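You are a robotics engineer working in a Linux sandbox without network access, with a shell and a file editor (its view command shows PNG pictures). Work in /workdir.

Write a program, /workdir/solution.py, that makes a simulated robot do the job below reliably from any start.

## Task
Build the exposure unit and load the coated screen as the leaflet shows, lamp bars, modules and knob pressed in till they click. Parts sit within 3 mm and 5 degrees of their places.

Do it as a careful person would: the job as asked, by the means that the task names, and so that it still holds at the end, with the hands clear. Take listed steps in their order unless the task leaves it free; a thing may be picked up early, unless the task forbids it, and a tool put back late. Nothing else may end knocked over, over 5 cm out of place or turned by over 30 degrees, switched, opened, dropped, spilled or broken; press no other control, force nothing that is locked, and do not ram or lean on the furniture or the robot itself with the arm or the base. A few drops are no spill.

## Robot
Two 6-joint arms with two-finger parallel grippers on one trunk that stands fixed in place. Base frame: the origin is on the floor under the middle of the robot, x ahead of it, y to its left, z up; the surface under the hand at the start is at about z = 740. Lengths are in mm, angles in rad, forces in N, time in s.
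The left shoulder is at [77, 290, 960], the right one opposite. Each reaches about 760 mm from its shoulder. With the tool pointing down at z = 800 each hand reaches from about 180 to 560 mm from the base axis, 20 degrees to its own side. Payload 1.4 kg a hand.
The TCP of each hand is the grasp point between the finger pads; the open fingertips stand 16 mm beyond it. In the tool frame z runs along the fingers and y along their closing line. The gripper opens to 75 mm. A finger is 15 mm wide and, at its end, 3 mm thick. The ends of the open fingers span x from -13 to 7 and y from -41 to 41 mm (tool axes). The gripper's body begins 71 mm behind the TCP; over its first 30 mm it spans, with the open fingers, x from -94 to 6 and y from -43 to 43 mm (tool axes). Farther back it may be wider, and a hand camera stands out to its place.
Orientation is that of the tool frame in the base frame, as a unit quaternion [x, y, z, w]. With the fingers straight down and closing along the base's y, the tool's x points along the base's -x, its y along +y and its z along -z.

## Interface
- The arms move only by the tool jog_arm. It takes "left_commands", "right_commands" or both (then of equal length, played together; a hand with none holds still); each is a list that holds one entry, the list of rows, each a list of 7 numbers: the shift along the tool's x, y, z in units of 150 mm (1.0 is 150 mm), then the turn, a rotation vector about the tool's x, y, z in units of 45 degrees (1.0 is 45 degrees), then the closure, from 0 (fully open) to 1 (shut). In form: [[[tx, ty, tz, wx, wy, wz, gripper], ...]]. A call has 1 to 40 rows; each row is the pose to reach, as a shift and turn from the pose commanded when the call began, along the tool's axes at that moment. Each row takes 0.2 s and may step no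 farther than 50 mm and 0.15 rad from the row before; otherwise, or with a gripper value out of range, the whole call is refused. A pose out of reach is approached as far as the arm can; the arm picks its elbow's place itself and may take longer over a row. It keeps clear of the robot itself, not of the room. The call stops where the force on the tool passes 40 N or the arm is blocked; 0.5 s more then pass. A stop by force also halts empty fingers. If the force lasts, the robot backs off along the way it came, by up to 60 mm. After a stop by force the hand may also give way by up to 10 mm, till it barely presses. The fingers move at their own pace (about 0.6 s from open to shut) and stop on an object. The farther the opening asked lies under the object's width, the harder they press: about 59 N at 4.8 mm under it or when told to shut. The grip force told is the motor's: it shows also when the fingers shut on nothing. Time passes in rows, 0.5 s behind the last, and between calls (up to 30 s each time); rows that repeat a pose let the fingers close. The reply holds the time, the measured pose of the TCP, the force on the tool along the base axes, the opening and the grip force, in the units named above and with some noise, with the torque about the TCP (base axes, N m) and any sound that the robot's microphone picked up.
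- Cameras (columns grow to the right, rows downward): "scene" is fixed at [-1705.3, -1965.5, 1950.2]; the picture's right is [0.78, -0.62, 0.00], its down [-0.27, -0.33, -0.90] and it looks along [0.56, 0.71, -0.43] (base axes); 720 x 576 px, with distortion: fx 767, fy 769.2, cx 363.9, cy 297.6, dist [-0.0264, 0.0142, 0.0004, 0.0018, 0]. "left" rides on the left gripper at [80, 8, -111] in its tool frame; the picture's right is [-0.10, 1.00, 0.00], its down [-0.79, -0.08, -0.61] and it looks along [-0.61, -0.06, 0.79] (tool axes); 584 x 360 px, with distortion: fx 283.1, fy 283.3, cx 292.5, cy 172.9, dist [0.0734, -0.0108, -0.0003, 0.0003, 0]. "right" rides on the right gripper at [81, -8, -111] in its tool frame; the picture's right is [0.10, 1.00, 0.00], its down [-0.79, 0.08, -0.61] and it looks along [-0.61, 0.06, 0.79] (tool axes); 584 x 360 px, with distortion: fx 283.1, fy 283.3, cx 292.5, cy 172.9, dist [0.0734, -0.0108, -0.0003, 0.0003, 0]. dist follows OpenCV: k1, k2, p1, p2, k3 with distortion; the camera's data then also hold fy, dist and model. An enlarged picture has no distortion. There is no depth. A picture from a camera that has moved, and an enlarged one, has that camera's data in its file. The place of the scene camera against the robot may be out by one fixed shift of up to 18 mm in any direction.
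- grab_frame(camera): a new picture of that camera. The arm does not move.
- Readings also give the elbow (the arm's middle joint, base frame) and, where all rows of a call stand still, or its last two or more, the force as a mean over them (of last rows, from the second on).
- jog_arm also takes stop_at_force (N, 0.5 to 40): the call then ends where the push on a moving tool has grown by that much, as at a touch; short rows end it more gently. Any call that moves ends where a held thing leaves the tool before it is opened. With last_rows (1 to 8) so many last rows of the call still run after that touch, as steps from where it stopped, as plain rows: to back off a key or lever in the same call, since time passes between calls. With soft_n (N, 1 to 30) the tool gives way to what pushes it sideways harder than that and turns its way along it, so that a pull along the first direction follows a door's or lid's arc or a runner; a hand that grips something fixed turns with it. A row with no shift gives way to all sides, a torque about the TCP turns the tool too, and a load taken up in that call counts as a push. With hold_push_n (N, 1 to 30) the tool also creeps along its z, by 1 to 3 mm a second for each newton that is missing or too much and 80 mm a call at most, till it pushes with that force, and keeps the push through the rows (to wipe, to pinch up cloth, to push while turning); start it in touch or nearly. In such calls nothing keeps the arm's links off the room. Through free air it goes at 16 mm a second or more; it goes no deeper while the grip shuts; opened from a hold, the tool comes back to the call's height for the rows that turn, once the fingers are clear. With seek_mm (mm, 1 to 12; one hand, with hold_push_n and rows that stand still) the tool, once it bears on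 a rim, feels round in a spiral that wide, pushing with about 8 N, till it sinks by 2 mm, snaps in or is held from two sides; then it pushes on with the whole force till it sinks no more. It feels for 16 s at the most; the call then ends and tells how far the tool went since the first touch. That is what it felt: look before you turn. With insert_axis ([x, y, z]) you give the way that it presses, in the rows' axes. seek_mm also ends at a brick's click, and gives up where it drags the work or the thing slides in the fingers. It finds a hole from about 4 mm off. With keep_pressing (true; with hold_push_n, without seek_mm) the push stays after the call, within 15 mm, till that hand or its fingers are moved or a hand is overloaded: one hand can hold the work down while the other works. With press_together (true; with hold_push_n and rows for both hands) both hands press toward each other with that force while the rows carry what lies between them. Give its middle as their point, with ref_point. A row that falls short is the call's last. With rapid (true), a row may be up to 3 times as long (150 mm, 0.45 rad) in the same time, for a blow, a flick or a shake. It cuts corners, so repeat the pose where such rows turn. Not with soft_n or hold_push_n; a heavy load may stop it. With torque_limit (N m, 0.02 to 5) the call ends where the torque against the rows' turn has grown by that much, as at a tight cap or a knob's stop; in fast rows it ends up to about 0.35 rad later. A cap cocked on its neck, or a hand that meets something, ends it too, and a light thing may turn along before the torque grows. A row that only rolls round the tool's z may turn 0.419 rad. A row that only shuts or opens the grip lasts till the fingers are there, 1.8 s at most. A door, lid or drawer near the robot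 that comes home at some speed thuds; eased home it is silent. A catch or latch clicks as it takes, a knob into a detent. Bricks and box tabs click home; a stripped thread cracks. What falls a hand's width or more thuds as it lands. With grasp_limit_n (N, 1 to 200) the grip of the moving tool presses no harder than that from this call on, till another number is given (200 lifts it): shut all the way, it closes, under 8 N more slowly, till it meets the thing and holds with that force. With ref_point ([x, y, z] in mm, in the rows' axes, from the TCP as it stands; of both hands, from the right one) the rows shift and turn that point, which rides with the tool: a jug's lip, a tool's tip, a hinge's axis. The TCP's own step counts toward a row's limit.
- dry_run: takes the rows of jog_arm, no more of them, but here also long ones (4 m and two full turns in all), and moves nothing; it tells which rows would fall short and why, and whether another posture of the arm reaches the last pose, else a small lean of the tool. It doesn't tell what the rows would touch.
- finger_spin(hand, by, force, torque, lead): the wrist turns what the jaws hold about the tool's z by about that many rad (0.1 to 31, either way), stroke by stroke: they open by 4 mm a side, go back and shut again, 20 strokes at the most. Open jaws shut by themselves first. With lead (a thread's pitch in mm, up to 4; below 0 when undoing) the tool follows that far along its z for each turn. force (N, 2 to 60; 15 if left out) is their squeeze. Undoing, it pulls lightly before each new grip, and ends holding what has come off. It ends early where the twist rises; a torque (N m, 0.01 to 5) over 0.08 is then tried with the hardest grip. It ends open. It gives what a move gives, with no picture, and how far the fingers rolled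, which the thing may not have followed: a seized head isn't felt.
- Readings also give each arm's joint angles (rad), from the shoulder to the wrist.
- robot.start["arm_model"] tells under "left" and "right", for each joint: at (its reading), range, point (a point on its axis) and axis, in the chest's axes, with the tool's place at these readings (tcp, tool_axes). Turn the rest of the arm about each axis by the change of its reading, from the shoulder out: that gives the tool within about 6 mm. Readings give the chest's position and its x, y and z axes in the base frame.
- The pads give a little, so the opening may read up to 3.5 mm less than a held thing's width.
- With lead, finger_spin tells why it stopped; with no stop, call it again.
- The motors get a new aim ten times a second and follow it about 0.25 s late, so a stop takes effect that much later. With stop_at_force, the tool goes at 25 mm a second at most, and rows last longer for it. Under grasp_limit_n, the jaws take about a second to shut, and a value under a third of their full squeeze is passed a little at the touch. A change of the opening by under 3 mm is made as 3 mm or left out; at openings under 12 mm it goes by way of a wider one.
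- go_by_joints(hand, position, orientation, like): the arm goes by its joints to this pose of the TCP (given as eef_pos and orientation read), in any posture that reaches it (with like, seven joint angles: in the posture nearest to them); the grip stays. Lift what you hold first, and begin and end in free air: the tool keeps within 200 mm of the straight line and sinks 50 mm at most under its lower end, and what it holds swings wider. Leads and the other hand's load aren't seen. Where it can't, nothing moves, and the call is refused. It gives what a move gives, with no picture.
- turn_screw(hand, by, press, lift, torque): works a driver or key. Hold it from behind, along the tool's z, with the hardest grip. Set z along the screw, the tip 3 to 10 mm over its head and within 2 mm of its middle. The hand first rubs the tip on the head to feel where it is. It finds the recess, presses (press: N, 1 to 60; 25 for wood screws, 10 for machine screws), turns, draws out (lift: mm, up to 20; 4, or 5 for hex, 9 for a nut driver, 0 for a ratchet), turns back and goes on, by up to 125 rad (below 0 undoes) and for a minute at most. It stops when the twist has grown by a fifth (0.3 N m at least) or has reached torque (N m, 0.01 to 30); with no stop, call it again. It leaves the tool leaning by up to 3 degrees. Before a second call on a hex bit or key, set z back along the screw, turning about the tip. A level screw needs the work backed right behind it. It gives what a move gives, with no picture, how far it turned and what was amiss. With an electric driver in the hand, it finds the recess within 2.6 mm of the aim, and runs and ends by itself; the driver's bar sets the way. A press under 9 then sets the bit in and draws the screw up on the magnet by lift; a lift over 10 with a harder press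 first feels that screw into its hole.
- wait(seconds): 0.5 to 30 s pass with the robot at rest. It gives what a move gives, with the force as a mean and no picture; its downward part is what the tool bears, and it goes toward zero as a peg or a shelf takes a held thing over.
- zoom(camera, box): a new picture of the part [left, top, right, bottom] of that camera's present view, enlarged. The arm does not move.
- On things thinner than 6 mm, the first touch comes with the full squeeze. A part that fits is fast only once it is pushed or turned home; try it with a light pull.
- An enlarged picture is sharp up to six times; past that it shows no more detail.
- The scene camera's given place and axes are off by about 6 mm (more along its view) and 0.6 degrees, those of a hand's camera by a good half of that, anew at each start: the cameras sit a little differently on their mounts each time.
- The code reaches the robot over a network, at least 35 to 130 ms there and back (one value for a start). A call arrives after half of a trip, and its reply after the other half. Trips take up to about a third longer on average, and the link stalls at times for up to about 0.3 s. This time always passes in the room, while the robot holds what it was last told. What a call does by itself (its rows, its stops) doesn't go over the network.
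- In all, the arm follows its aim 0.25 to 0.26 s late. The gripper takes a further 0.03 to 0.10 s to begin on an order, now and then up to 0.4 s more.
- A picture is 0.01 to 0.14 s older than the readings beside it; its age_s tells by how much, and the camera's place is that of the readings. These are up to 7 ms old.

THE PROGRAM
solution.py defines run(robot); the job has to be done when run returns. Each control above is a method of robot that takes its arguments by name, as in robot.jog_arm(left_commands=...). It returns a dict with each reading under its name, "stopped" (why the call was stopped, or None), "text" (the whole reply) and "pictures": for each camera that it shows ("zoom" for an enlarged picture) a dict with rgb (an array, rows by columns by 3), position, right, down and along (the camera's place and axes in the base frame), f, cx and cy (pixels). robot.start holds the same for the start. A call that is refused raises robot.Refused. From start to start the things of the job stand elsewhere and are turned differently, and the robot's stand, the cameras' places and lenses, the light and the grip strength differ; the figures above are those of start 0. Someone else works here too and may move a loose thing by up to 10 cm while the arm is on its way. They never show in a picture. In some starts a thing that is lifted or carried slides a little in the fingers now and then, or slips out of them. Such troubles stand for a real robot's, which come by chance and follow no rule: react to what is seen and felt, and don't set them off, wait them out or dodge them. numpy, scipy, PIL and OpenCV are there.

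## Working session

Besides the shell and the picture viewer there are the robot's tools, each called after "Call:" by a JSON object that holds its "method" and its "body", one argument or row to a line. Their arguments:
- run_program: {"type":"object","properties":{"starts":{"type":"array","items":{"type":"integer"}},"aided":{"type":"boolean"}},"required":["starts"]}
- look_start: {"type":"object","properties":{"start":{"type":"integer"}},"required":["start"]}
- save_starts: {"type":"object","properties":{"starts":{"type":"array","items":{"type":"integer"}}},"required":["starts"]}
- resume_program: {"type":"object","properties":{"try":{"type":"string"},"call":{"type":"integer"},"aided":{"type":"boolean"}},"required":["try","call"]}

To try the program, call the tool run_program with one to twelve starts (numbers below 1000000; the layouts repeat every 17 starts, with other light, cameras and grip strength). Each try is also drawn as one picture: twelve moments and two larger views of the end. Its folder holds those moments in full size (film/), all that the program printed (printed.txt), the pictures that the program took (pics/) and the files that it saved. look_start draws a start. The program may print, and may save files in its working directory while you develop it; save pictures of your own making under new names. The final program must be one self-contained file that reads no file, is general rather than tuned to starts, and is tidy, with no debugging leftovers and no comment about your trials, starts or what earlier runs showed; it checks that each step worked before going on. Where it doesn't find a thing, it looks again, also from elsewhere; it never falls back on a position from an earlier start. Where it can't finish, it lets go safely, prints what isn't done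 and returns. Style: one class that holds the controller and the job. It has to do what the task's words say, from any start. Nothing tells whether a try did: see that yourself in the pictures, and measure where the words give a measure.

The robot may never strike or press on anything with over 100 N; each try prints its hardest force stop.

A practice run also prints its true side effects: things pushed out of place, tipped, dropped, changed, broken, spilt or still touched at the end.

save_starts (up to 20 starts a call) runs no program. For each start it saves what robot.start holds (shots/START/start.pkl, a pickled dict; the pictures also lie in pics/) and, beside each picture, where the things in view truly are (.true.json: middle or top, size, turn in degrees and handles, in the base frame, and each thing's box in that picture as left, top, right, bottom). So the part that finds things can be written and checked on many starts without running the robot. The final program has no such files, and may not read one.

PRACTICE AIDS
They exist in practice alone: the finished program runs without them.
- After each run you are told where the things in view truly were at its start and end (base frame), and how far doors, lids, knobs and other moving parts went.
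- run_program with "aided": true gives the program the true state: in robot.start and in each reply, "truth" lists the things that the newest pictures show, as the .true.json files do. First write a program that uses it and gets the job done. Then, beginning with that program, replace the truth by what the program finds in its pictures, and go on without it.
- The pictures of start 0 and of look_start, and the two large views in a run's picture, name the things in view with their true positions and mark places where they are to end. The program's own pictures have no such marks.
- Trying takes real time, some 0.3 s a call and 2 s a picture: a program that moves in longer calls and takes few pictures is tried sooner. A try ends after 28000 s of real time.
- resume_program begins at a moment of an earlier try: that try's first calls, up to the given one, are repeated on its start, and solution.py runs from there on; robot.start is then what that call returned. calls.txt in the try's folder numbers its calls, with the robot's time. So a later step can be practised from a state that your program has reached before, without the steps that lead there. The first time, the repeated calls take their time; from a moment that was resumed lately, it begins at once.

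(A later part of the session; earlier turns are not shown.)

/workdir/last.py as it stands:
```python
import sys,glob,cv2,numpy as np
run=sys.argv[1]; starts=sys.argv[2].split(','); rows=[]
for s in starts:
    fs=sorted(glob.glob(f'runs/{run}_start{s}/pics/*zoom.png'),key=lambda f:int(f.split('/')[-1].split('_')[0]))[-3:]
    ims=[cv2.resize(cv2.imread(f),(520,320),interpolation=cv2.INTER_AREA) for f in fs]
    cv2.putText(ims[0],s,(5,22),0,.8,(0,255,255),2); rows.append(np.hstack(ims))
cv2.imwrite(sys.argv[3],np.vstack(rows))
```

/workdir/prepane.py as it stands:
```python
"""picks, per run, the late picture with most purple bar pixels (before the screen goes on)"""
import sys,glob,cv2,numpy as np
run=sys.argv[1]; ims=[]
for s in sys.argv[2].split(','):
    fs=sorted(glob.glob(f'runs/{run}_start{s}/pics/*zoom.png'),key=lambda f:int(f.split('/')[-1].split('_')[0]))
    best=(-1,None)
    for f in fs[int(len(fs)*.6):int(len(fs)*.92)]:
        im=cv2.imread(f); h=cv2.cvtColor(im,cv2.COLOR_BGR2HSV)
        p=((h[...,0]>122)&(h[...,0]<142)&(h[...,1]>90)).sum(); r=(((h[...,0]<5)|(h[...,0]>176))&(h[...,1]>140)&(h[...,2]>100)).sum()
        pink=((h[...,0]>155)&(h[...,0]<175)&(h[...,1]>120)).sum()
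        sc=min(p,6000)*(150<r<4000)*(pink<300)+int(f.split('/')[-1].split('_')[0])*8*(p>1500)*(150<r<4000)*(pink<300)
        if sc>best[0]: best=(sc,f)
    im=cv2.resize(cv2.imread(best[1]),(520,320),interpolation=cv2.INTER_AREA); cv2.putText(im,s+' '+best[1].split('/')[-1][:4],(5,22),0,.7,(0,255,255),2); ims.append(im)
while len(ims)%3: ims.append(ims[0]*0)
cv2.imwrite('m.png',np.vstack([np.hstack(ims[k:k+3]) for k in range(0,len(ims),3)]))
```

Call:
{"method": "run_program", "body": {
  "starts": [600,601,602,603,604,605,606,607,608,609,610,611],
  "aided": false
}}

```text
start 600: the program ran to its end; ended at 1869 s after 1176 calls; force stops 0; side effects: none; picture: runs/063_start600/film.png
truly, at the start (base frame, mm): exposure unit case middle [530.0, 210.0, 759.0], turned -89.0 degrees; corner post middle [546.0, 413.0, 780.0], turned -19.0 degrees; corner post middle [670.0, 360.0, 771.0], turned 53.0 degrees; corner post middle [385.0, 362.0, 771.0], turned -106.0 degrees; corner post middle [454.0, 469.0, 780.0], turned 171.0 degrees; framed glass pane middle [650.0, 562.0, 755.0], turned -172.0 degrees; coated screen middle [377.0, 588.0, 758.0], turned -109.0 degrees; pressure pad middle [617.0, -39.0, 780.0], turned -92.0 degrees; ring weight middle [644.0, -224.0, 759.0], turned 135.0 degrees; lamp bar middle [297.0, -177.0, 747.0], turned -88.0 degrees; lamp bar middle [513.0, -14.0, 757.0], turned 62.0 degrees; lamp bar middle [444.0, -31.0, 757.0], turned -92.0 degrees; lamp bar middle [340.0, -10.0, 757.0], turned -144.0 degrees; lamp driver middle [674.0, -151.0, 763.0], turned 8.0 degrees; cooling fan middle [407.0, -218.0, 756.0], turned -78.0 degrees; switch module middle [560.0, -160.0, 760.0], turned -21.0 degrees
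truly, at the end (base frame, mm): exposure unit case middle [506.0, 210.0, 759.0], turned -89.0 degrees; corner post middle [574.0, 337.0, 783.0], turned 162.0 degrees; corner post middle [577.0, 165.0, 783.0], turned -123.0 degrees; corner post middle [435.0, 163.0, 783.0], turned 10.0 degrees; corner post middle [432.0, 335.0, 783.0], turned 13.0 degrees; framed glass pane middle [504.0, 251.0, 813.0], turned -90.0 degrees; coated screen middle [505.0, 250.0, 819.0], turned 91.0 degrees; pressure pad middle [504.0, 250.0, 843.0], turned 91.0 degrees; ring weight middle [504.0, 250.0, 845.0], turned 132.0 degrees; lamp bar middle [559.0, 251.0, 760.0], turned 91.0 degrees; lamp bar middle [523.0, 250.0, 760.0], turned -89.0 degrees; lamp bar middle [487.0, 250.0, 760.0], turned -89.0 degrees; lamp bar middle [451.0, 249.0, 760.0], turned 91.0 degrees; lamp driver middle [575.0, 111.0, 781.0], turned -89.0 degrees; cooling fan middle [519.0, 110.0, 775.0], turned -89.0 degrees; switch module middle [445.0, 127.0, 779.0], turned 91.0 degrees
The unit is built and the screen is loaded.

start 601: the program ran to its end; ended at 1514 s after 913 calls; force stops 0; side effects: none; picture: runs/063_start601/film.png
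truly, at the start (base frame, mm): exposure unit case middle [531.0, -1.0, 759.0], turned -90.0 degrees; corner post middle [561.0, 147.0, 770.0], turned -128.0 degrees; corner post middle [311.0, 226.0, 771.0], turned -44.0 degrees; corner post middle [310.0, 342.0, 771.0], turned 170.0 degrees; corner post middle [517.0, 146.0, 770.0], turned -13.0 degrees; framed glass pane middle [590.0, 295.0, 755.0], turned -90.0 degrees; coated screen middle [405.0, 330.0, 758.0], turned -90.0 degrees; pressure pad middle [614.0, -263.0, 780.0], turned -94.0 degrees; ring weight middle [592.0, -413.0, 760.0], turned -150.0 degrees; lamp bar middle [332.0, -176.0, 757.0], turned 118.0 degrees; lamp bar middle [482.0, -280.0, 757.0], turned 74.0 degrees; lamp bar middle [534.0, -271.0, 757.0], turned -103.0 degrees; lamp bar middle [407.0, -282.0, 757.0], turned -98.0 degrees; lamp driver middle [526.0, -388.0, 764.0], turned -94.0 degrees; cooling fan middle [466.0, -402.0, 758.0], turned 93.0 degrees; switch module middle [361.0, -406.0, 760.0], turned 112.0 degrees
truly, at the end (base frame, mm): exposure unit case middle [506.0, 7.0, 759.0], turned -90.0 degrees; corner post middle [434.0, 132.0, 783.0], turned -79.0 degrees; corner post middle [576.0, 133.0, 783.0], turned -164.0 degrees; corner post middle [435.0, -39.0, 783.0], turned -151.0 degrees; corner post middle [576.0, -40.0, 783.0], turned 169.0 degrees; framed glass pane middle [507.0, 46.0, 813.0], turned -90.0 degrees; coated screen middle [506.0, 48.0, 819.0], turned -90.0 degrees; pressure pad middle [506.0, 46.0, 843.0], turned -90.0 degrees; ring weight middle [506.0, 48.0, 845.0], turned -90.0 degrees; lamp bar middle [452.0, 47.0, 760.0], turned -90.0 degrees; lamp bar middle [560.0, 47.0, 760.0], turned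 90.0 degrees; lamp bar middle [524.0, 47.0, 760.0], turned -90.0 degrees; lamp bar middle [488.0, 47.0, 760.0], turned -90.0 degrees; lamp driver middle [574.0, -93.0, 781.0], turned -89.0 degrees; cooling fan middle [518.0, -93.0, 775.0], turned 0.0 degrees; switch module middle [444.0, -75.0, 778.0], turned 90.0 degrees
The unit is built and the screen is loaded.

start 602: the program ran to its end; ended at 1705 s after 1066 calls; force stops 0; side effects: none; picture: runs/063_start602/film.png
truly, at the start (base frame, mm): exposure unit case middle [512.0, 195.0, 759.0], turned -89.0 degrees; corner post middle [441.0, 435.0, 780.0], turned -135.0 degrees; corner post middle [413.0, 383.0, 771.0], turned -3.0 degrees; corner post middle [315.0, 558.0, 771.0], turned 59.0 degrees; corner post middle [350.0, 387.0, 771.0], turned 136.0 degrees; framed glass pane middle [615.0, 583.0, 755.0], turned 81.0 degrees; coated screen middle [412.0, 574.0, 758.0], turned -91.0 degrees; pressure pad middle [615.0, -58.0, 780.0], turned -74.0 degrees; ring weight middle [691.0, -196.0, 757.0], turned 65.0 degrees; lamp bar middle [535.0, -40.0, 757.0], turned -90.0 degrees; lamp bar middle [491.0, -40.0, 757.0], turned -90.0 degrees; lamp bar middle [447.0, -40.0, 757.0], turned -90.0 degrees; lamp bar middle [354.0, 25.0, 757.0], turned 118.0 degrees; lamp driver middle [543.0, -191.0, 764.0], turned 28.0 degrees; cooling fan middle [368.0, -81.0, 758.0], turned 44.0 degrees; switch module middle [328.0, -182.0, 760.0], turned 133.0 degrees
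truly, at the end (base frame, mm): exposure unit case middle [484.0, 195.0, 759.0], turned -89.0 degrees; corner post middle [556.0, 150.0, 783.0], turned -24.0 degrees; corner post middle [414.0, 148.0, 783.0], turned 57.0 degrees; corner post middle [410.0, 320.0, 783.0], turned -16.0 degrees; corner post middle [552.0, 323.0, 783.0], turned 143.0 degrees; framed glass pane middle [484.0, 236.0, 813.0], turned 91.0 degrees; coated screen middle [483.0, 236.0, 819.0], turned -89.0 degrees; pressure pad middle [484.0, 236.0, 843.0], turned 91.0 degrees; ring weight middle [483.0, 237.0, 845.0], turned 130.0 degrees; lamp bar middle [537.0, 236.0, 760.0], turned 91.0 degrees; lamp bar middle [465.0, 235.0, 760.0], turned -89.0 degrees; lamp bar middle [429.0, 234.0, 760.0], turned -89.0 degrees; lamp bar middle [501.0, 236.0, 760.0], turned 91.0 degrees; lamp driver middle [554.0, 97.0, 781.0], turned 91.0 degrees; cooling fan middle [498.0, 95.0, 775.0], turned -89.0 degrees; switch module middle [424.0, 112.0, 778.0], turned -89.0 degrees
Trying again, as the left arm was stopped (stopped in row 7 (left hand): the arm was blocked; the commanded pose is now the measured one).
The unit is built and the screen is loaded.

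start 603: the program ran to its end; ended at 1508 s after 912 calls; force stops 0; side effects: none; picture: runs/063_start603/film.png
truly, at the start (base frame, mm): exposure unit case middle [500.0, 50.0, 759.0], turned -90.0 degrees; corner post middle [349.0, 205.0, 771.0], turned 64.0 degrees; corner post middle [386.0, 268.0, 780.0], turned -143.0 degrees; corner post middle [461.0, 211.0, 771.0], turned 88.0 degrees; corner post middle [563.0, 290.0, 780.0], turned 106.0 degrees; framed glass pane middle [606.0, 419.0, 755.0], turned -15.0 degrees; coated screen middle [397.0, 435.0, 758.0], turned 72.0 degrees; pressure pad middle [621.0, -219.0, 780.0], turned -93.0 degrees; ring weight middle [387.0, -366.0, 760.0], turned -171.0 degrees; lamp bar middle [537.0, -215.0, 757.0], turned -93.0 degrees; lamp bar middle [493.0, -213.0, 757.0], turned -93.0 degrees; lamp bar middle [449.0, -211.0, 757.0], turned -93.0 degrees; lamp bar middle [341.0, -194.0, 757.0], turned -89.0 degrees; lamp driver middle [401.0, -240.0, 764.0], turned -103.0 degrees; cooling fan middle [662.0, -371.0, 758.0], turned -147.0 degrees; switch module middle [517.0, -350.0, 760.0], turned -155.0 degrees
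truly, at the end (base frame, mm): exposure unit case middle [473.0, 57.0, 759.0], turned -88.0 degrees; corner post middle [398.0, 181.0, 783.0], turned 138.0 degrees; corner post middle [403.0, 10.0, 783.0], turned -77.0 degrees; corner post middle [540.0, 185.0, 783.0], turned 113.0 degrees; corner post middle [545.0, 13.0, 783.0], turned -77.0 degrees; framed glass pane middle [472.0, 96.0, 813.0], turned -88.0 degrees; coated screen middle [471.0, 97.0, 819.0], turned -88.0 degrees; pressure pad middle [472.0, 97.0, 843.0], turned -88.0 degrees; ring weight middle [471.0, 97.0, 845.0], turned -106.0 degrees; lamp bar middle [489.0, 98.0, 760.0], turned -88.0 degrees; lamp bar middle [525.0, 99.0, 760.0], turned -88.0 degrees; lamp bar middle [453.0, 97.0, 760.0], turned -88.0 degrees; lamp bar middle [417.0, 96.0, 760.0], turned -88.0 degrees; lamp driver middle [544.0, -41.0, 781.0], turned -88.0 degrees; cooling fan middle [488.0, -42.0, 775.0], turned 2.0 degrees; switch module middle [413.0, -26.0, 778.0], turned -88.0 degrees
The unit is built and the screen is loaded.

start 604: the program ran to its end; ended at 1539 s after 928 calls; force stops 0; side effects: none; picture: runs/063_start604/film.png
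truly, at the start (base frame, mm): exposure unit case middle [509.0, 236.0, 759.0], turned 0.0 degrees; corner post middle [634.0, 416.0, 780.0], turned 71.0 degrees; corner post middle [334.0, 266.0, 771.0], turned -17.0 degrees; corner post middle [409.0, 344.0, 767.0], turned -125.0 degrees; framed glass pane middle [617.0, 578.0, 755.0], turned -41.0 degrees; coated screen middle [378.0, 532.0, 758.0], turned -116.0 degrees; pressure pad middle [617.0, -51.0, 780.0], turned -89.0 degrees; ring weight middle [622.0, -223.0, 760.0], turned 101.0 degrees; lamp bar middle [532.0, -54.0, 757.0], turned -89.0 degrees; lamp bar middle [490.0, -65.0, 757.0], turned 85.0 degrees; lamp bar middle [444.0, -56.0, 757.0], turned -89.0 degrees; lamp bar middle [400.0, -57.0, 757.0], turned -89.0 degrees; lamp driver middle [460.0, -166.0, 764.0], turned 147.0 degrees; cooling fan middle [330.0, -22.0, 758.0], turned 13.0 degrees; switch module middle [443.0, -231.0, 760.0], turned 138.0 degrees; timer knob middle [363.0, -186.0, 758.0], turned -110.0 degrees
truly, at the end (base frame, mm): exposure unit case middle [478.0, 233.0, 759.0], turned 0.0 degrees; corner post middle [524.0, 162.0, 783.0], turned 169.0 degrees; corner post middle [524.0, 305.0, 783.0], turned 119.0 degrees; corner post middle [352.0, 163.0, 783.0], turned 103.0 degrees; corner post middle [352.0, 304.0, 783.0], turned 6.0 degrees; framed glass pane middle [439.0, 234.0, 813.0], turned 180.0 degrees; coated screen middle [439.0, 233.0, 819.0], turned 180.0 degrees; pressure pad middle [437.0, 233.0, 843.0], turned 0.0 degrees; ring weight middle [437.0, 234.0, 845.0], turned 68.0 degrees; lamp bar middle [438.0, 287.0, 760.0], turned 0.0 degrees; lamp bar middle [438.0, 215.0, 760.0], turned -180.0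 degrees; lamp bar middle [438.0, 251.0, 760.0], turned 0.0 degrees; lamp bar middle [438.0, 179.0, 760.0], turned 0.0 degrees; lamp driver middle [578.0, 301.0, 781.0], turned -180.0 degrees; cooling fan middle [578.0, 245.0, 775.0], turned 180.0 degrees; switch module middle [560.0, 171.0, 778.0], turned 90.0 degrees
The unit is built and the screen is loaded.

start 605: the program ran to its end; ended at 1531 s after 885 calls; force stops 0; side effects: none; picture: runs/063_start605/film.png
truly, at the start (base frame, mm): exposure unit case middle [477.0, 25.0, 759.0], turned 0.0 degrees; corner post middle [573.0, 222.0, 780.0], turned 34.0 degrees; corner post middle [345.0, 280.0, 780.0], turned -109.0 degrees; corner post middle [279.0, 182.0, 748.0], turned -1.0 degrees; corner post middle [264.0, 408.0, 771.0], turned 73.0 degrees; framed glass pane middle [567.0, 406.0, 755.0], turned 149.0 degrees; coated screen middle [355.0, 380.0, 758.0], turned -90.0 degrees; pressure pad middle [576.0, -204.0, 780.0], turned -90.0 degrees; ring weight middle [554.0, -314.0, 760.0], turned 1.0 degrees; lamp bar middle [491.0, -205.0, 757.0], turned -90.0 degrees; lamp bar middle [443.0, -176.0, 757.0], turned -77.0 degrees; lamp bar middle [403.0, -205.0, 757.0], turned -90.0 degrees; lamp bar middle [359.0, -205.0, 757.0], turned -90.0 degrees; lamp driver middle [289.0, -352.0, 764.0], turned -104.0 degrees; cooling fan middle [577.0, -382.0, 758.0], turned 52.0 degrees; switch module middle [616.0, -291.0, 760.0], turned -74.0 degrees
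truly, at the end (base frame, mm): exposure unit case middle [448.0, 23.0, 759.0], turned 0.0 degrees; corner post middle [322.0, -48.0, 783.0], turned -16.0 degrees; corner post middle [494.0, -48.0, 783.0], turned -109.0 degrees; corner post middle [322.0, 94.0, 783.0], turned -28.0 degrees; framed glass pane middle [409.0, 24.0, 813.0], turned 180.0 degrees; coated screen middle [408.0, 24.0, 819.0], turned 0.0 degrees; pressure pad middle [408.0, 23.0, 843.0], turned 0.0 degrees; ring weight middle [408.0, 23.0, 845.0], turned -96.0 degrees; lamp bar middle [408.0, 5.0, 760.0], turned 0.0 degrees; lamp bar middle [408.0, -31.0, 760.0], turned 0.0 degrees; lamp bar middle [408.0, 41.0, 760.0], turned 0.0 degrees; lamp bar middle [408.0, 77.0, 760.0], turned 180.0 degrees; cooling fan middle [548.0, 35.0, 775.0], turned 0.0 degrees; switch module middle [529.0, -39.0, 778.0], turned -88.0 degrees; timer knob middle [570.0, -39.0, 776.0], turned 10.0 degrees; red peg middle [322.0, -450.0, 748.0], turned -20.0 degrees
The unit is built and the screen is loaded.

start 606: the program ran to its end; ended at 1747 s after 1067 calls; force stops 0; side effects: none; picture: runs/063_start606/film.png
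truly, at the start (base frame, mm): exposure unit case middle [567.0, 105.0, 759.0], turned -88.0 degrees; corner post middle [453.0, 320.0, 780.0], turned -74.0 degrees; corner post middle [393.0, 269.0, 771.0], turned -54.0 degrees; corner post middle [334.0, 417.0, 780.0], turned 66.0 degrees; corner post middle [338.0, 372.0, 780.0], turned 92.0 degrees; framed glass pane middle [602.0, 517.0, 755.0], turned 44.0 degrees; coated screen middle [378.0, 533.0, 758.0], turned 97.0 degrees; pressure pad middle [605.0, -144.0, 780.0], turned -87.0 degrees; ring weight middle [575.0, -330.0, 759.0], turned 76.0 degrees; lamp bar middle [520.0, -149.0, 757.0], turned -87.0 degrees; lamp bar middle [340.0, -58.0, 754.0], turned -90.0 degrees; lamp bar middle [432.0, -154.0, 757.0], turned -87.0 degrees; lamp bar middle [388.0, -157.0, 757.0], turned -87.0 degrees; lamp driver middle [328.0, -321.0, 764.0], turned -167.0 degrees; switch module middle [468.0, -330.0, 760.0], turned 58.0 degrees; timer knob middle [390.0, -334.0, 758.0], turned -34.0 degrees
truly, at the end (base frame, mm): exposure unit case middle [536.0, 107.0, 759.0], turned -86.0 degrees; corner post middle [468.0, 56.0, 783.0], turned -35.0 degrees; corner post middle [610.0, 66.0, 783.0], turned -75.0 degrees; corner post middle [598.0, 237.0, 783.0], turned -97.0 degrees; corner post middle [457.0, 228.0, 783.0], turned 83.0 degrees; framed glass pane middle [534.0, 148.0, 813.0], turned -86.0 degrees; coated screen middle [533.0, 147.0, 819.0], turned -86.0 degrees; pressure pad middle [533.0, 146.0, 843.0], turned -86.0 degrees; ring weight middle [533.0, 147.0, 845.0], turned 152.0 degrees; lamp bar middle [588.0, 150.0, 760.0], turned 94.0 degrees; lamp bar middle [480.0, 143.0, 760.0], turned -86.0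 degrees; lamp bar middle [516.0, 146.0, 760.0], turned -86.0 degrees; lamp bar middle [552.0, 148.0, 760.0], turned -86.0 degrees; lamp driver middle [611.0, 12.0, 781.0], turned -86.0 degrees; cooling fan middle [555.0, 8.0, 775.0], turned -176.0 degrees; switch module middle [480.0, 21.0, 778.0], turned -175.0 degrees
The unit is built and the screen is loaded.

start 607: the program ran to its end; ended at 1248 s after 782 calls; force stops 0; side effects: none; picture: runs/063_start607/film.png
truly, at the start (base frame, mm): exposure unit case middle [356.0, -1.0, 759.0], turned -100.0 degrees; corner post middle [266.0, 345.0, 771.0], turned -157.0 degrees; corner post middle [421.0, 192.0, 780.0], turned 3.0 degrees; corner post middle [262.0, 278.0, 771.0], turned -123.0 degrees; corner post middle [326.0, 208.0, 780.0], turned -120.0 degrees; framed glass pane middle [548.0, 351.0, 755.0], turned 62.0 degrees; coated screen middle [355.0, 330.0, 758.0], turned -90.0 degrees; pressure pad middle [570.0, -240.0, 780.0], turned -90.0 degrees; ring weight middle [571.0, -409.0, 760.0], turned -159.0 degrees; lamp bar middle [314.0, -287.0, 757.0], turned -92.0 degrees; lamp bar middle [441.0, -240.0, 757.0], turned -90.0 degrees; lamp bar middle [397.0, -240.0, 757.0], turned -90.0 degrees; lamp bar middle [353.0, -240.0, 757.0], turned -90.0 degrees; lamp driver middle [417.0, -434.0, 761.0], turned -44.0 degrees; cooling fan middle [390.0, -354.0, 758.0], turned 90.0 degrees; switch module middle [286.0, -388.0, 760.0], turned 5.0 degrees
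truly, at the end (base frame, mm): exposure unit case middle [356.0, -1.0, 759.0], turned -100.0 degrees; corner post middle [418.0, -59.0, 783.0], turned 4.0 degrees; corner post middle [448.0, 111.0, 783.0], turned 43.0 degrees; corner post middle [308.0, 135.0, 783.0], turned -139.0 degrees; corner post middle [278.0, -34.0, 783.0], turned -59.0 degrees; framed glass pane middle [362.0, 37.0, 813.0], turned -100.0 degrees; coated screen middle [363.0, 38.0, 819.0], turned 81.0 degrees; pressure pad middle [363.0, 40.0, 843.0], turned 81.0 degrees; ring weight middle [363.0, 39.0, 845.0], turned -97.0 degrees; lamp bar middle [345.0, 41.0, 760.0], turned -100.0 degrees; lamp bar middle [381.0, 35.0, 760.0], turned -100.0 degrees; lamp bar middle [310.0, 48.0, 760.0], turned -100.0 degrees; lamp bar middle [416.0, 29.0, 760.0], turned 80.0 degrees; lamp driver middle [406.0, -111.0, 781.0], turned 80.0 degrees; cooling fan middle [351.0, -102.0, 775.0], turned -10.0 degrees; switch module middle [281.0, -71.0, 778.0], turned -10.0 degrees
The unit is built and the screen is loaded.

start 608: the program ran to its end; ended at 1840 s after 1136 calls; force stops 0; side effects: none; picture: runs/063_start608/film.png
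truly, at the start (base frame, mm): exposure unit case middle [425.0, 42.0, 759.0], turned 20.0 degrees; corner post middle [345.0, 178.0, 748.0], turned -4.0 degrees; corner post middle [593.0, 216.0, 780.0], turned -119.0 degrees; corner post middle [493.0, 210.0, 780.0], turned -88.0 degrees; corner post middle [393.0, 322.0, 780.0], turned -15.0 degrees; framed glass pane middle [584.0, 410.0, 755.0], turned -141.0 degrees; coated screen middle [352.0, 463.0, 758.0], turned 179.0 degrees; pressure pad middle [626.0, -263.0, 779.0], turned 175.0 degrees; ring weight middle [610.0, -378.0, 758.0], turned 168.0 degrees; lamp bar middle [528.0, -236.0, 757.0], turned -83.0 degrees; lamp bar middle [437.0, -201.0, 757.0], turned -96.0 degrees; lamp bar middle [393.0, -196.0, 757.0], turned -96.0 degrees; lamp bar middle [414.0, -320.0, 757.0], turned -178.0 degrees; lamp driver middle [306.0, -316.0, 764.0], turned -115.0 degrees; cooling fan middle [403.0, -373.0, 758.0], turned 167.0 degrees; switch module middle [339.0, -401.0, 752.0], turned -16.0 degrees
truly, at the end (base frame, mm): exposure unit case middle [426.0, 42.0, 759.0], turned 20.0 degrees; corner post middle [494.0, -9.0, 783.0], turned -10.0 degrees; corner post middle [445.0, 124.0, 783.0], turned 94.0 degrees; corner post middle [332.0, -69.0, 783.0], turned 75.0 degrees; corner post middle [283.0, 65.0, 783.0], turned 108.0 degrees; framed glass pane middle [389.0, 28.0, 813.0], turned -160.0 degrees; coated screen middle [388.0, 29.0, 819.0], turned -160.0 degrees; pressure pad middle [388.0, 28.0, 843.0], turned -160.0 degrees; ring weight middle [388.0, 28.0, 845.0], turned -27.0 degrees; lamp bar middle [407.0, -23.0, 760.0], turned 21.0 degrees; lamp bar middle [382.0, 45.0, 760.0], turned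 -160.0 degrees; lamp bar middle [394.0, 11.0, 760.0], turned -159.0 degrees; lamp bar middle [369.0, 79.0, 760.0], turned -160.0 degrees; lamp driver middle [496.0, 140.0, 781.0], turned -160.0 degrees; cooling fan middle [515.0, 87.0, 775.0], turned -70.0 degrees; switch module middle [524.0, 12.0, 778.0], turned -159.0 degrees
Trying again, as the driver is no longer where it was.
Trying again, as something is in the way to the switch.
Trying again, as something is in the way to the switch.
Trying again, as the left arm was stopped (stopped in row 3 (left hand): the held thing left the tool; the commanded pose is now the measured one).
Trying again, as the screen does not sit in its place.
The unit is built and the screen is loaded.

start 609: the program ran to its end; ended at 1673 s after 982 calls; force stops 0; side effects: none; picture: runs/063_start609/film.png
truly, at the start (base frame, mm): exposure unit case middle [500.0, 0.0, 759.0], turned -90.0 degrees; corner post middle [588.0, 147.0, 770.0], turned -169.0 degrees; corner post middle [690.0, 251.0, 771.0], turned 101.0 degrees; corner post middle [356.0, 274.0, 780.0], turned -17.0 degrees; corner post middle [475.0, 147.0, 771.0], turned 147.0 degrees; framed glass pane middle [635.0, 374.0, 755.0], turned 10.0 degrees; coated screen middle [397.0, 406.0, 758.0], turned 6.0 degrees; pressure pad middle [620.0, -240.0, 780.0], turned -90.0 degrees; ring weight middle [620.0, -370.0, 760.0], turned -90.0 degrees; lamp bar middle [359.0, -225.0, 757.0], turned -85.0 degrees; lamp bar middle [490.0, -203.0, 757.0], turned -148.0 degrees; lamp bar middle [521.0, -418.0, 757.0], turned -177.0 degrees; lamp bar middle [403.0, -240.0, 757.0], turned -90.0 degrees; lamp driver middle [537.0, -354.0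, 764.0], turned 133.0 degrees; cooling fan middle [689.0, -377.0, 755.0], turned -115.0 degrees; switch module middle [422.0, -351.0, 760.0], turned 145.0 degrees
truly, at the end (base frame, mm): exposure unit case middle [475.0, 7.0, 759.0], turned -90.0 degrees; corner post middle [546.0, -39.0, 783.0], turned 101.0 degrees; corner post middle [404.0, -39.0, 783.0], turned 125.0 degrees; corner post middle [545.0, 133.0, 783.0], turned -46.0 degrees; corner post middle [403.0, 132.0, 783.0], turned 142.0 degrees; framed glass pane middle [475.0, 46.0, 813.0], turned -90.0 degrees; coated screen middle [476.0, 47.0, 819.0], turned -90.0 degrees; pressure pad middle [475.0, 48.0, 843.0], turned -90.0 degrees; ring weight middle [474.0, 47.0, 845.0], turned -167.0 degrees; lamp bar middle [456.0, 46.0, 760.0], turned -90.0 degrees; lamp bar middle [492.0, 47.0, 760.0], turned -89.0 degrees; lamp bar middle [420.0, 46.0, 760.0], turned -90.0 degrees; lamp driver middle [543.0, -93.0, 781.0], turned 90.0 degrees; cooling fan middle [487.0, -93.0, 775.0], turned -90.0 degrees; switch module middle [413.0, -76.0, 778.0], turned 90.0 degrees; red peg middle [370.0, -500.0, 748.0], turned -20.0 degrees
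The unit is built and the screen is loaded.

start 610: the program ran to its end; ended at 1512 s after 908 calls; force stops 0; side effects: none; picture: runs/063_start610/film.png
truly, at the start (base frame, mm): exposure unit case middle [488.0, 47.0, 759.0], turned 90.0 degrees; corner post middle [319.0, 213.0, 771.0], turned 151.0 degrees; corner post middle [525.0, 238.0, 780.0], turned -114.0 degrees; corner post middle [491.0, 288.0, 780.0], turned -56.0 degrees; corner post middle [425.0, 294.0, 780.0], turned -31.0 degrees; framed glass pane middle [582.0, 428.0, 755.0], turned 132.0 degrees; coated screen middle [353.0, 408.0, 758.0], turned -94.0 degrees; pressure pad middle [567.0, -191.0, 780.0], turned -87.0 degrees; ring weight middle [637.0, -306.0, 758.0], turned -31.0 degrees; lamp bar middle [482.0, -195.0, 757.0], turned -87.0 degrees; lamp bar middle [420.0, -220.0, 757.0], turned 54.0 degrees; lamp bar middle [301.0, -139.0, 757.0], turned 110.0 degrees; lamp bar middle [350.0, -201.0, 757.0], turned -87.0 degrees; lamp driver middle [508.0, -297.0, 764.0], turned 22.0 degrees; cooling fan middle [388.0, -308.0, 758.0], turned -168.0 degrees; switch module middle [293.0, -321.0, 760.0], turned -96.0 degrees
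truly, at the end (base frame, mm): exposure unit case middle [462.0, 44.0, 759.0], turned 90.0 degrees; corner post middle [533.0, -82.0, 783.0], turned -103.0 degrees; corner post middle [532.0, 91.0, 783.0], turned -164.0 degrees; corner post middle [391.0, 90.0, 783.0], turned -66.0 degrees; corner post middle [391.0, -82.0, 783.0], turned 29.0 degrees; framed glass pane middle [463.0, 5.0, 813.0], turned 90.0 degrees; coated screen middle [462.0, 4.0, 819.0], turned 90.0 degrees; pressure pad middle [462.0, 4.0, 843.0], turned -90.0 degrees; ring weight middle [463.0, 5.0, 845.0], turned 87.0 degrees; lamp bar middle [408.0, 4.0, 760.0], turned -90.0 degrees; lamp bar middle [516.0, 4.0, 760.0], turned 90.0 degrees; lamp bar middle [480.0, 4.0, 760.0], turned -89.0 degrees; lamp bar middle [444.0, 4.0, 760.0], turned 90.0 degrees; lamp driver middle [393.0, 143.0, 781.0], turned 90.0 degrees; cooling fan middle [449.0, 144.0, 775.0], turned -90.0 degrees; switch module middle [524.0, 126.0, 778.0], turned 0.0 degrees
Trying again, as the screen is no longer where it was.
The unit is built and the screen is loaded.

start 611: the program ran to its end; ended at 1586 s after 974 calls; force stops 0; side effects: none; picture: runs/063_start611/film.png
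truly, at the start (base frame, mm): exposure unit case middle [542.0, 5.0, 759.0], turned -86.0 degrees; corner post middle [500.0, 268.0, 780.0], turned 70.0 degrees; corner post middle [419.0, 209.0, 780.0], turned -71.0 degrees; corner post middle [488.0, 229.0, 780.0], turned -56.0 degrees; corner post middle [542.0, 285.0, 780.0], turned 87.0 degrees; framed glass pane middle [615.0, 401.0, 755.0], turned -11.0 degrees; coated screen middle [398.0, 394.0, 758.0], turned 166.0 degrees; pressure pad middle [605.0, -235.0, 780.0], turned -89.0 degrees; ring weight middle [449.0, -384.0, 760.0], turned -53.0 degrees; lamp bar middle [520.0, -237.0, 757.0], turned -89.0 degrees; lamp bar middle [476.0, -238.0, 757.0], turned -89.0 degrees; lamp bar middle [432.0, -238.0, 757.0], turned -89.0 degrees; lamp bar middle [333.0, -210.0, 757.0], turned -130.0 degrees; lamp driver middle [561.0, -345.0, 764.0], turned 44.0 degrees; cooling fan middle [684.0, -422.0, 753.0], turned -49.0 degrees; switch module middle [579.0, -439.0, 752.0], turned 169.0 degrees
truly, at the end (base frame, mm): exposure unit case middle [510.0, 15.0, 759.0], turned -85.0 degrees; corner post middle [444.0, -36.0, 783.0], turned -15.0 degrees; corner post middle [570.0, 147.0, 783.0], turned -37.0 degrees; corner post middle [429.0, 135.0, 783.0], turned -34.0 degrees; corner post middle [584.0, -25.0, 783.0], turned -111.0 degrees; framed glass pane middle [508.0, 55.0, 813.0], turned -85.0 degrees; coated screen middle [508.0, 55.0, 819.0], turned 95.0 degrees; pressure pad middle [507.0, 55.0, 843.0], turned 95.0 degrees; ring weight middle [507.0, 56.0, 845.0], turned 5.0 degrees; lamp bar middle [525.0, 56.0, 760.0], turned -85.0 degrees; lamp bar middle [489.0, 53.0, 760.0], turned 95.0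 degrees; lamp bar middle [453.0, 51.0, 760.0], turned 95.0 degrees; lamp bar middle [561.0, 59.0, 760.0], turned -85.0 degrees; lamp driver middle [586.0, -79.0, 781.0], turned 95.0 degrees; cooling fan middle [530.0, -84.0, 775.0], turned 95.0 degrees; switch module middle [455.0, -72.0, 778.0], turned -175.0 degrees
Trying again, as the switch is no longer where it was.
The unit is built and the screen is loaded.
```

```bash
cd /workdir; cmp solution.py old/solution_063.py; python3 last.py 063 600,601,602,603,604,605 m1.png; python3 last.py 063 606,607,608,609,610,611 m2.png; python3 prepane.py 063 600,601,602,603,604,605,606,607,608,609,610,611
```

```text
(no output)
```

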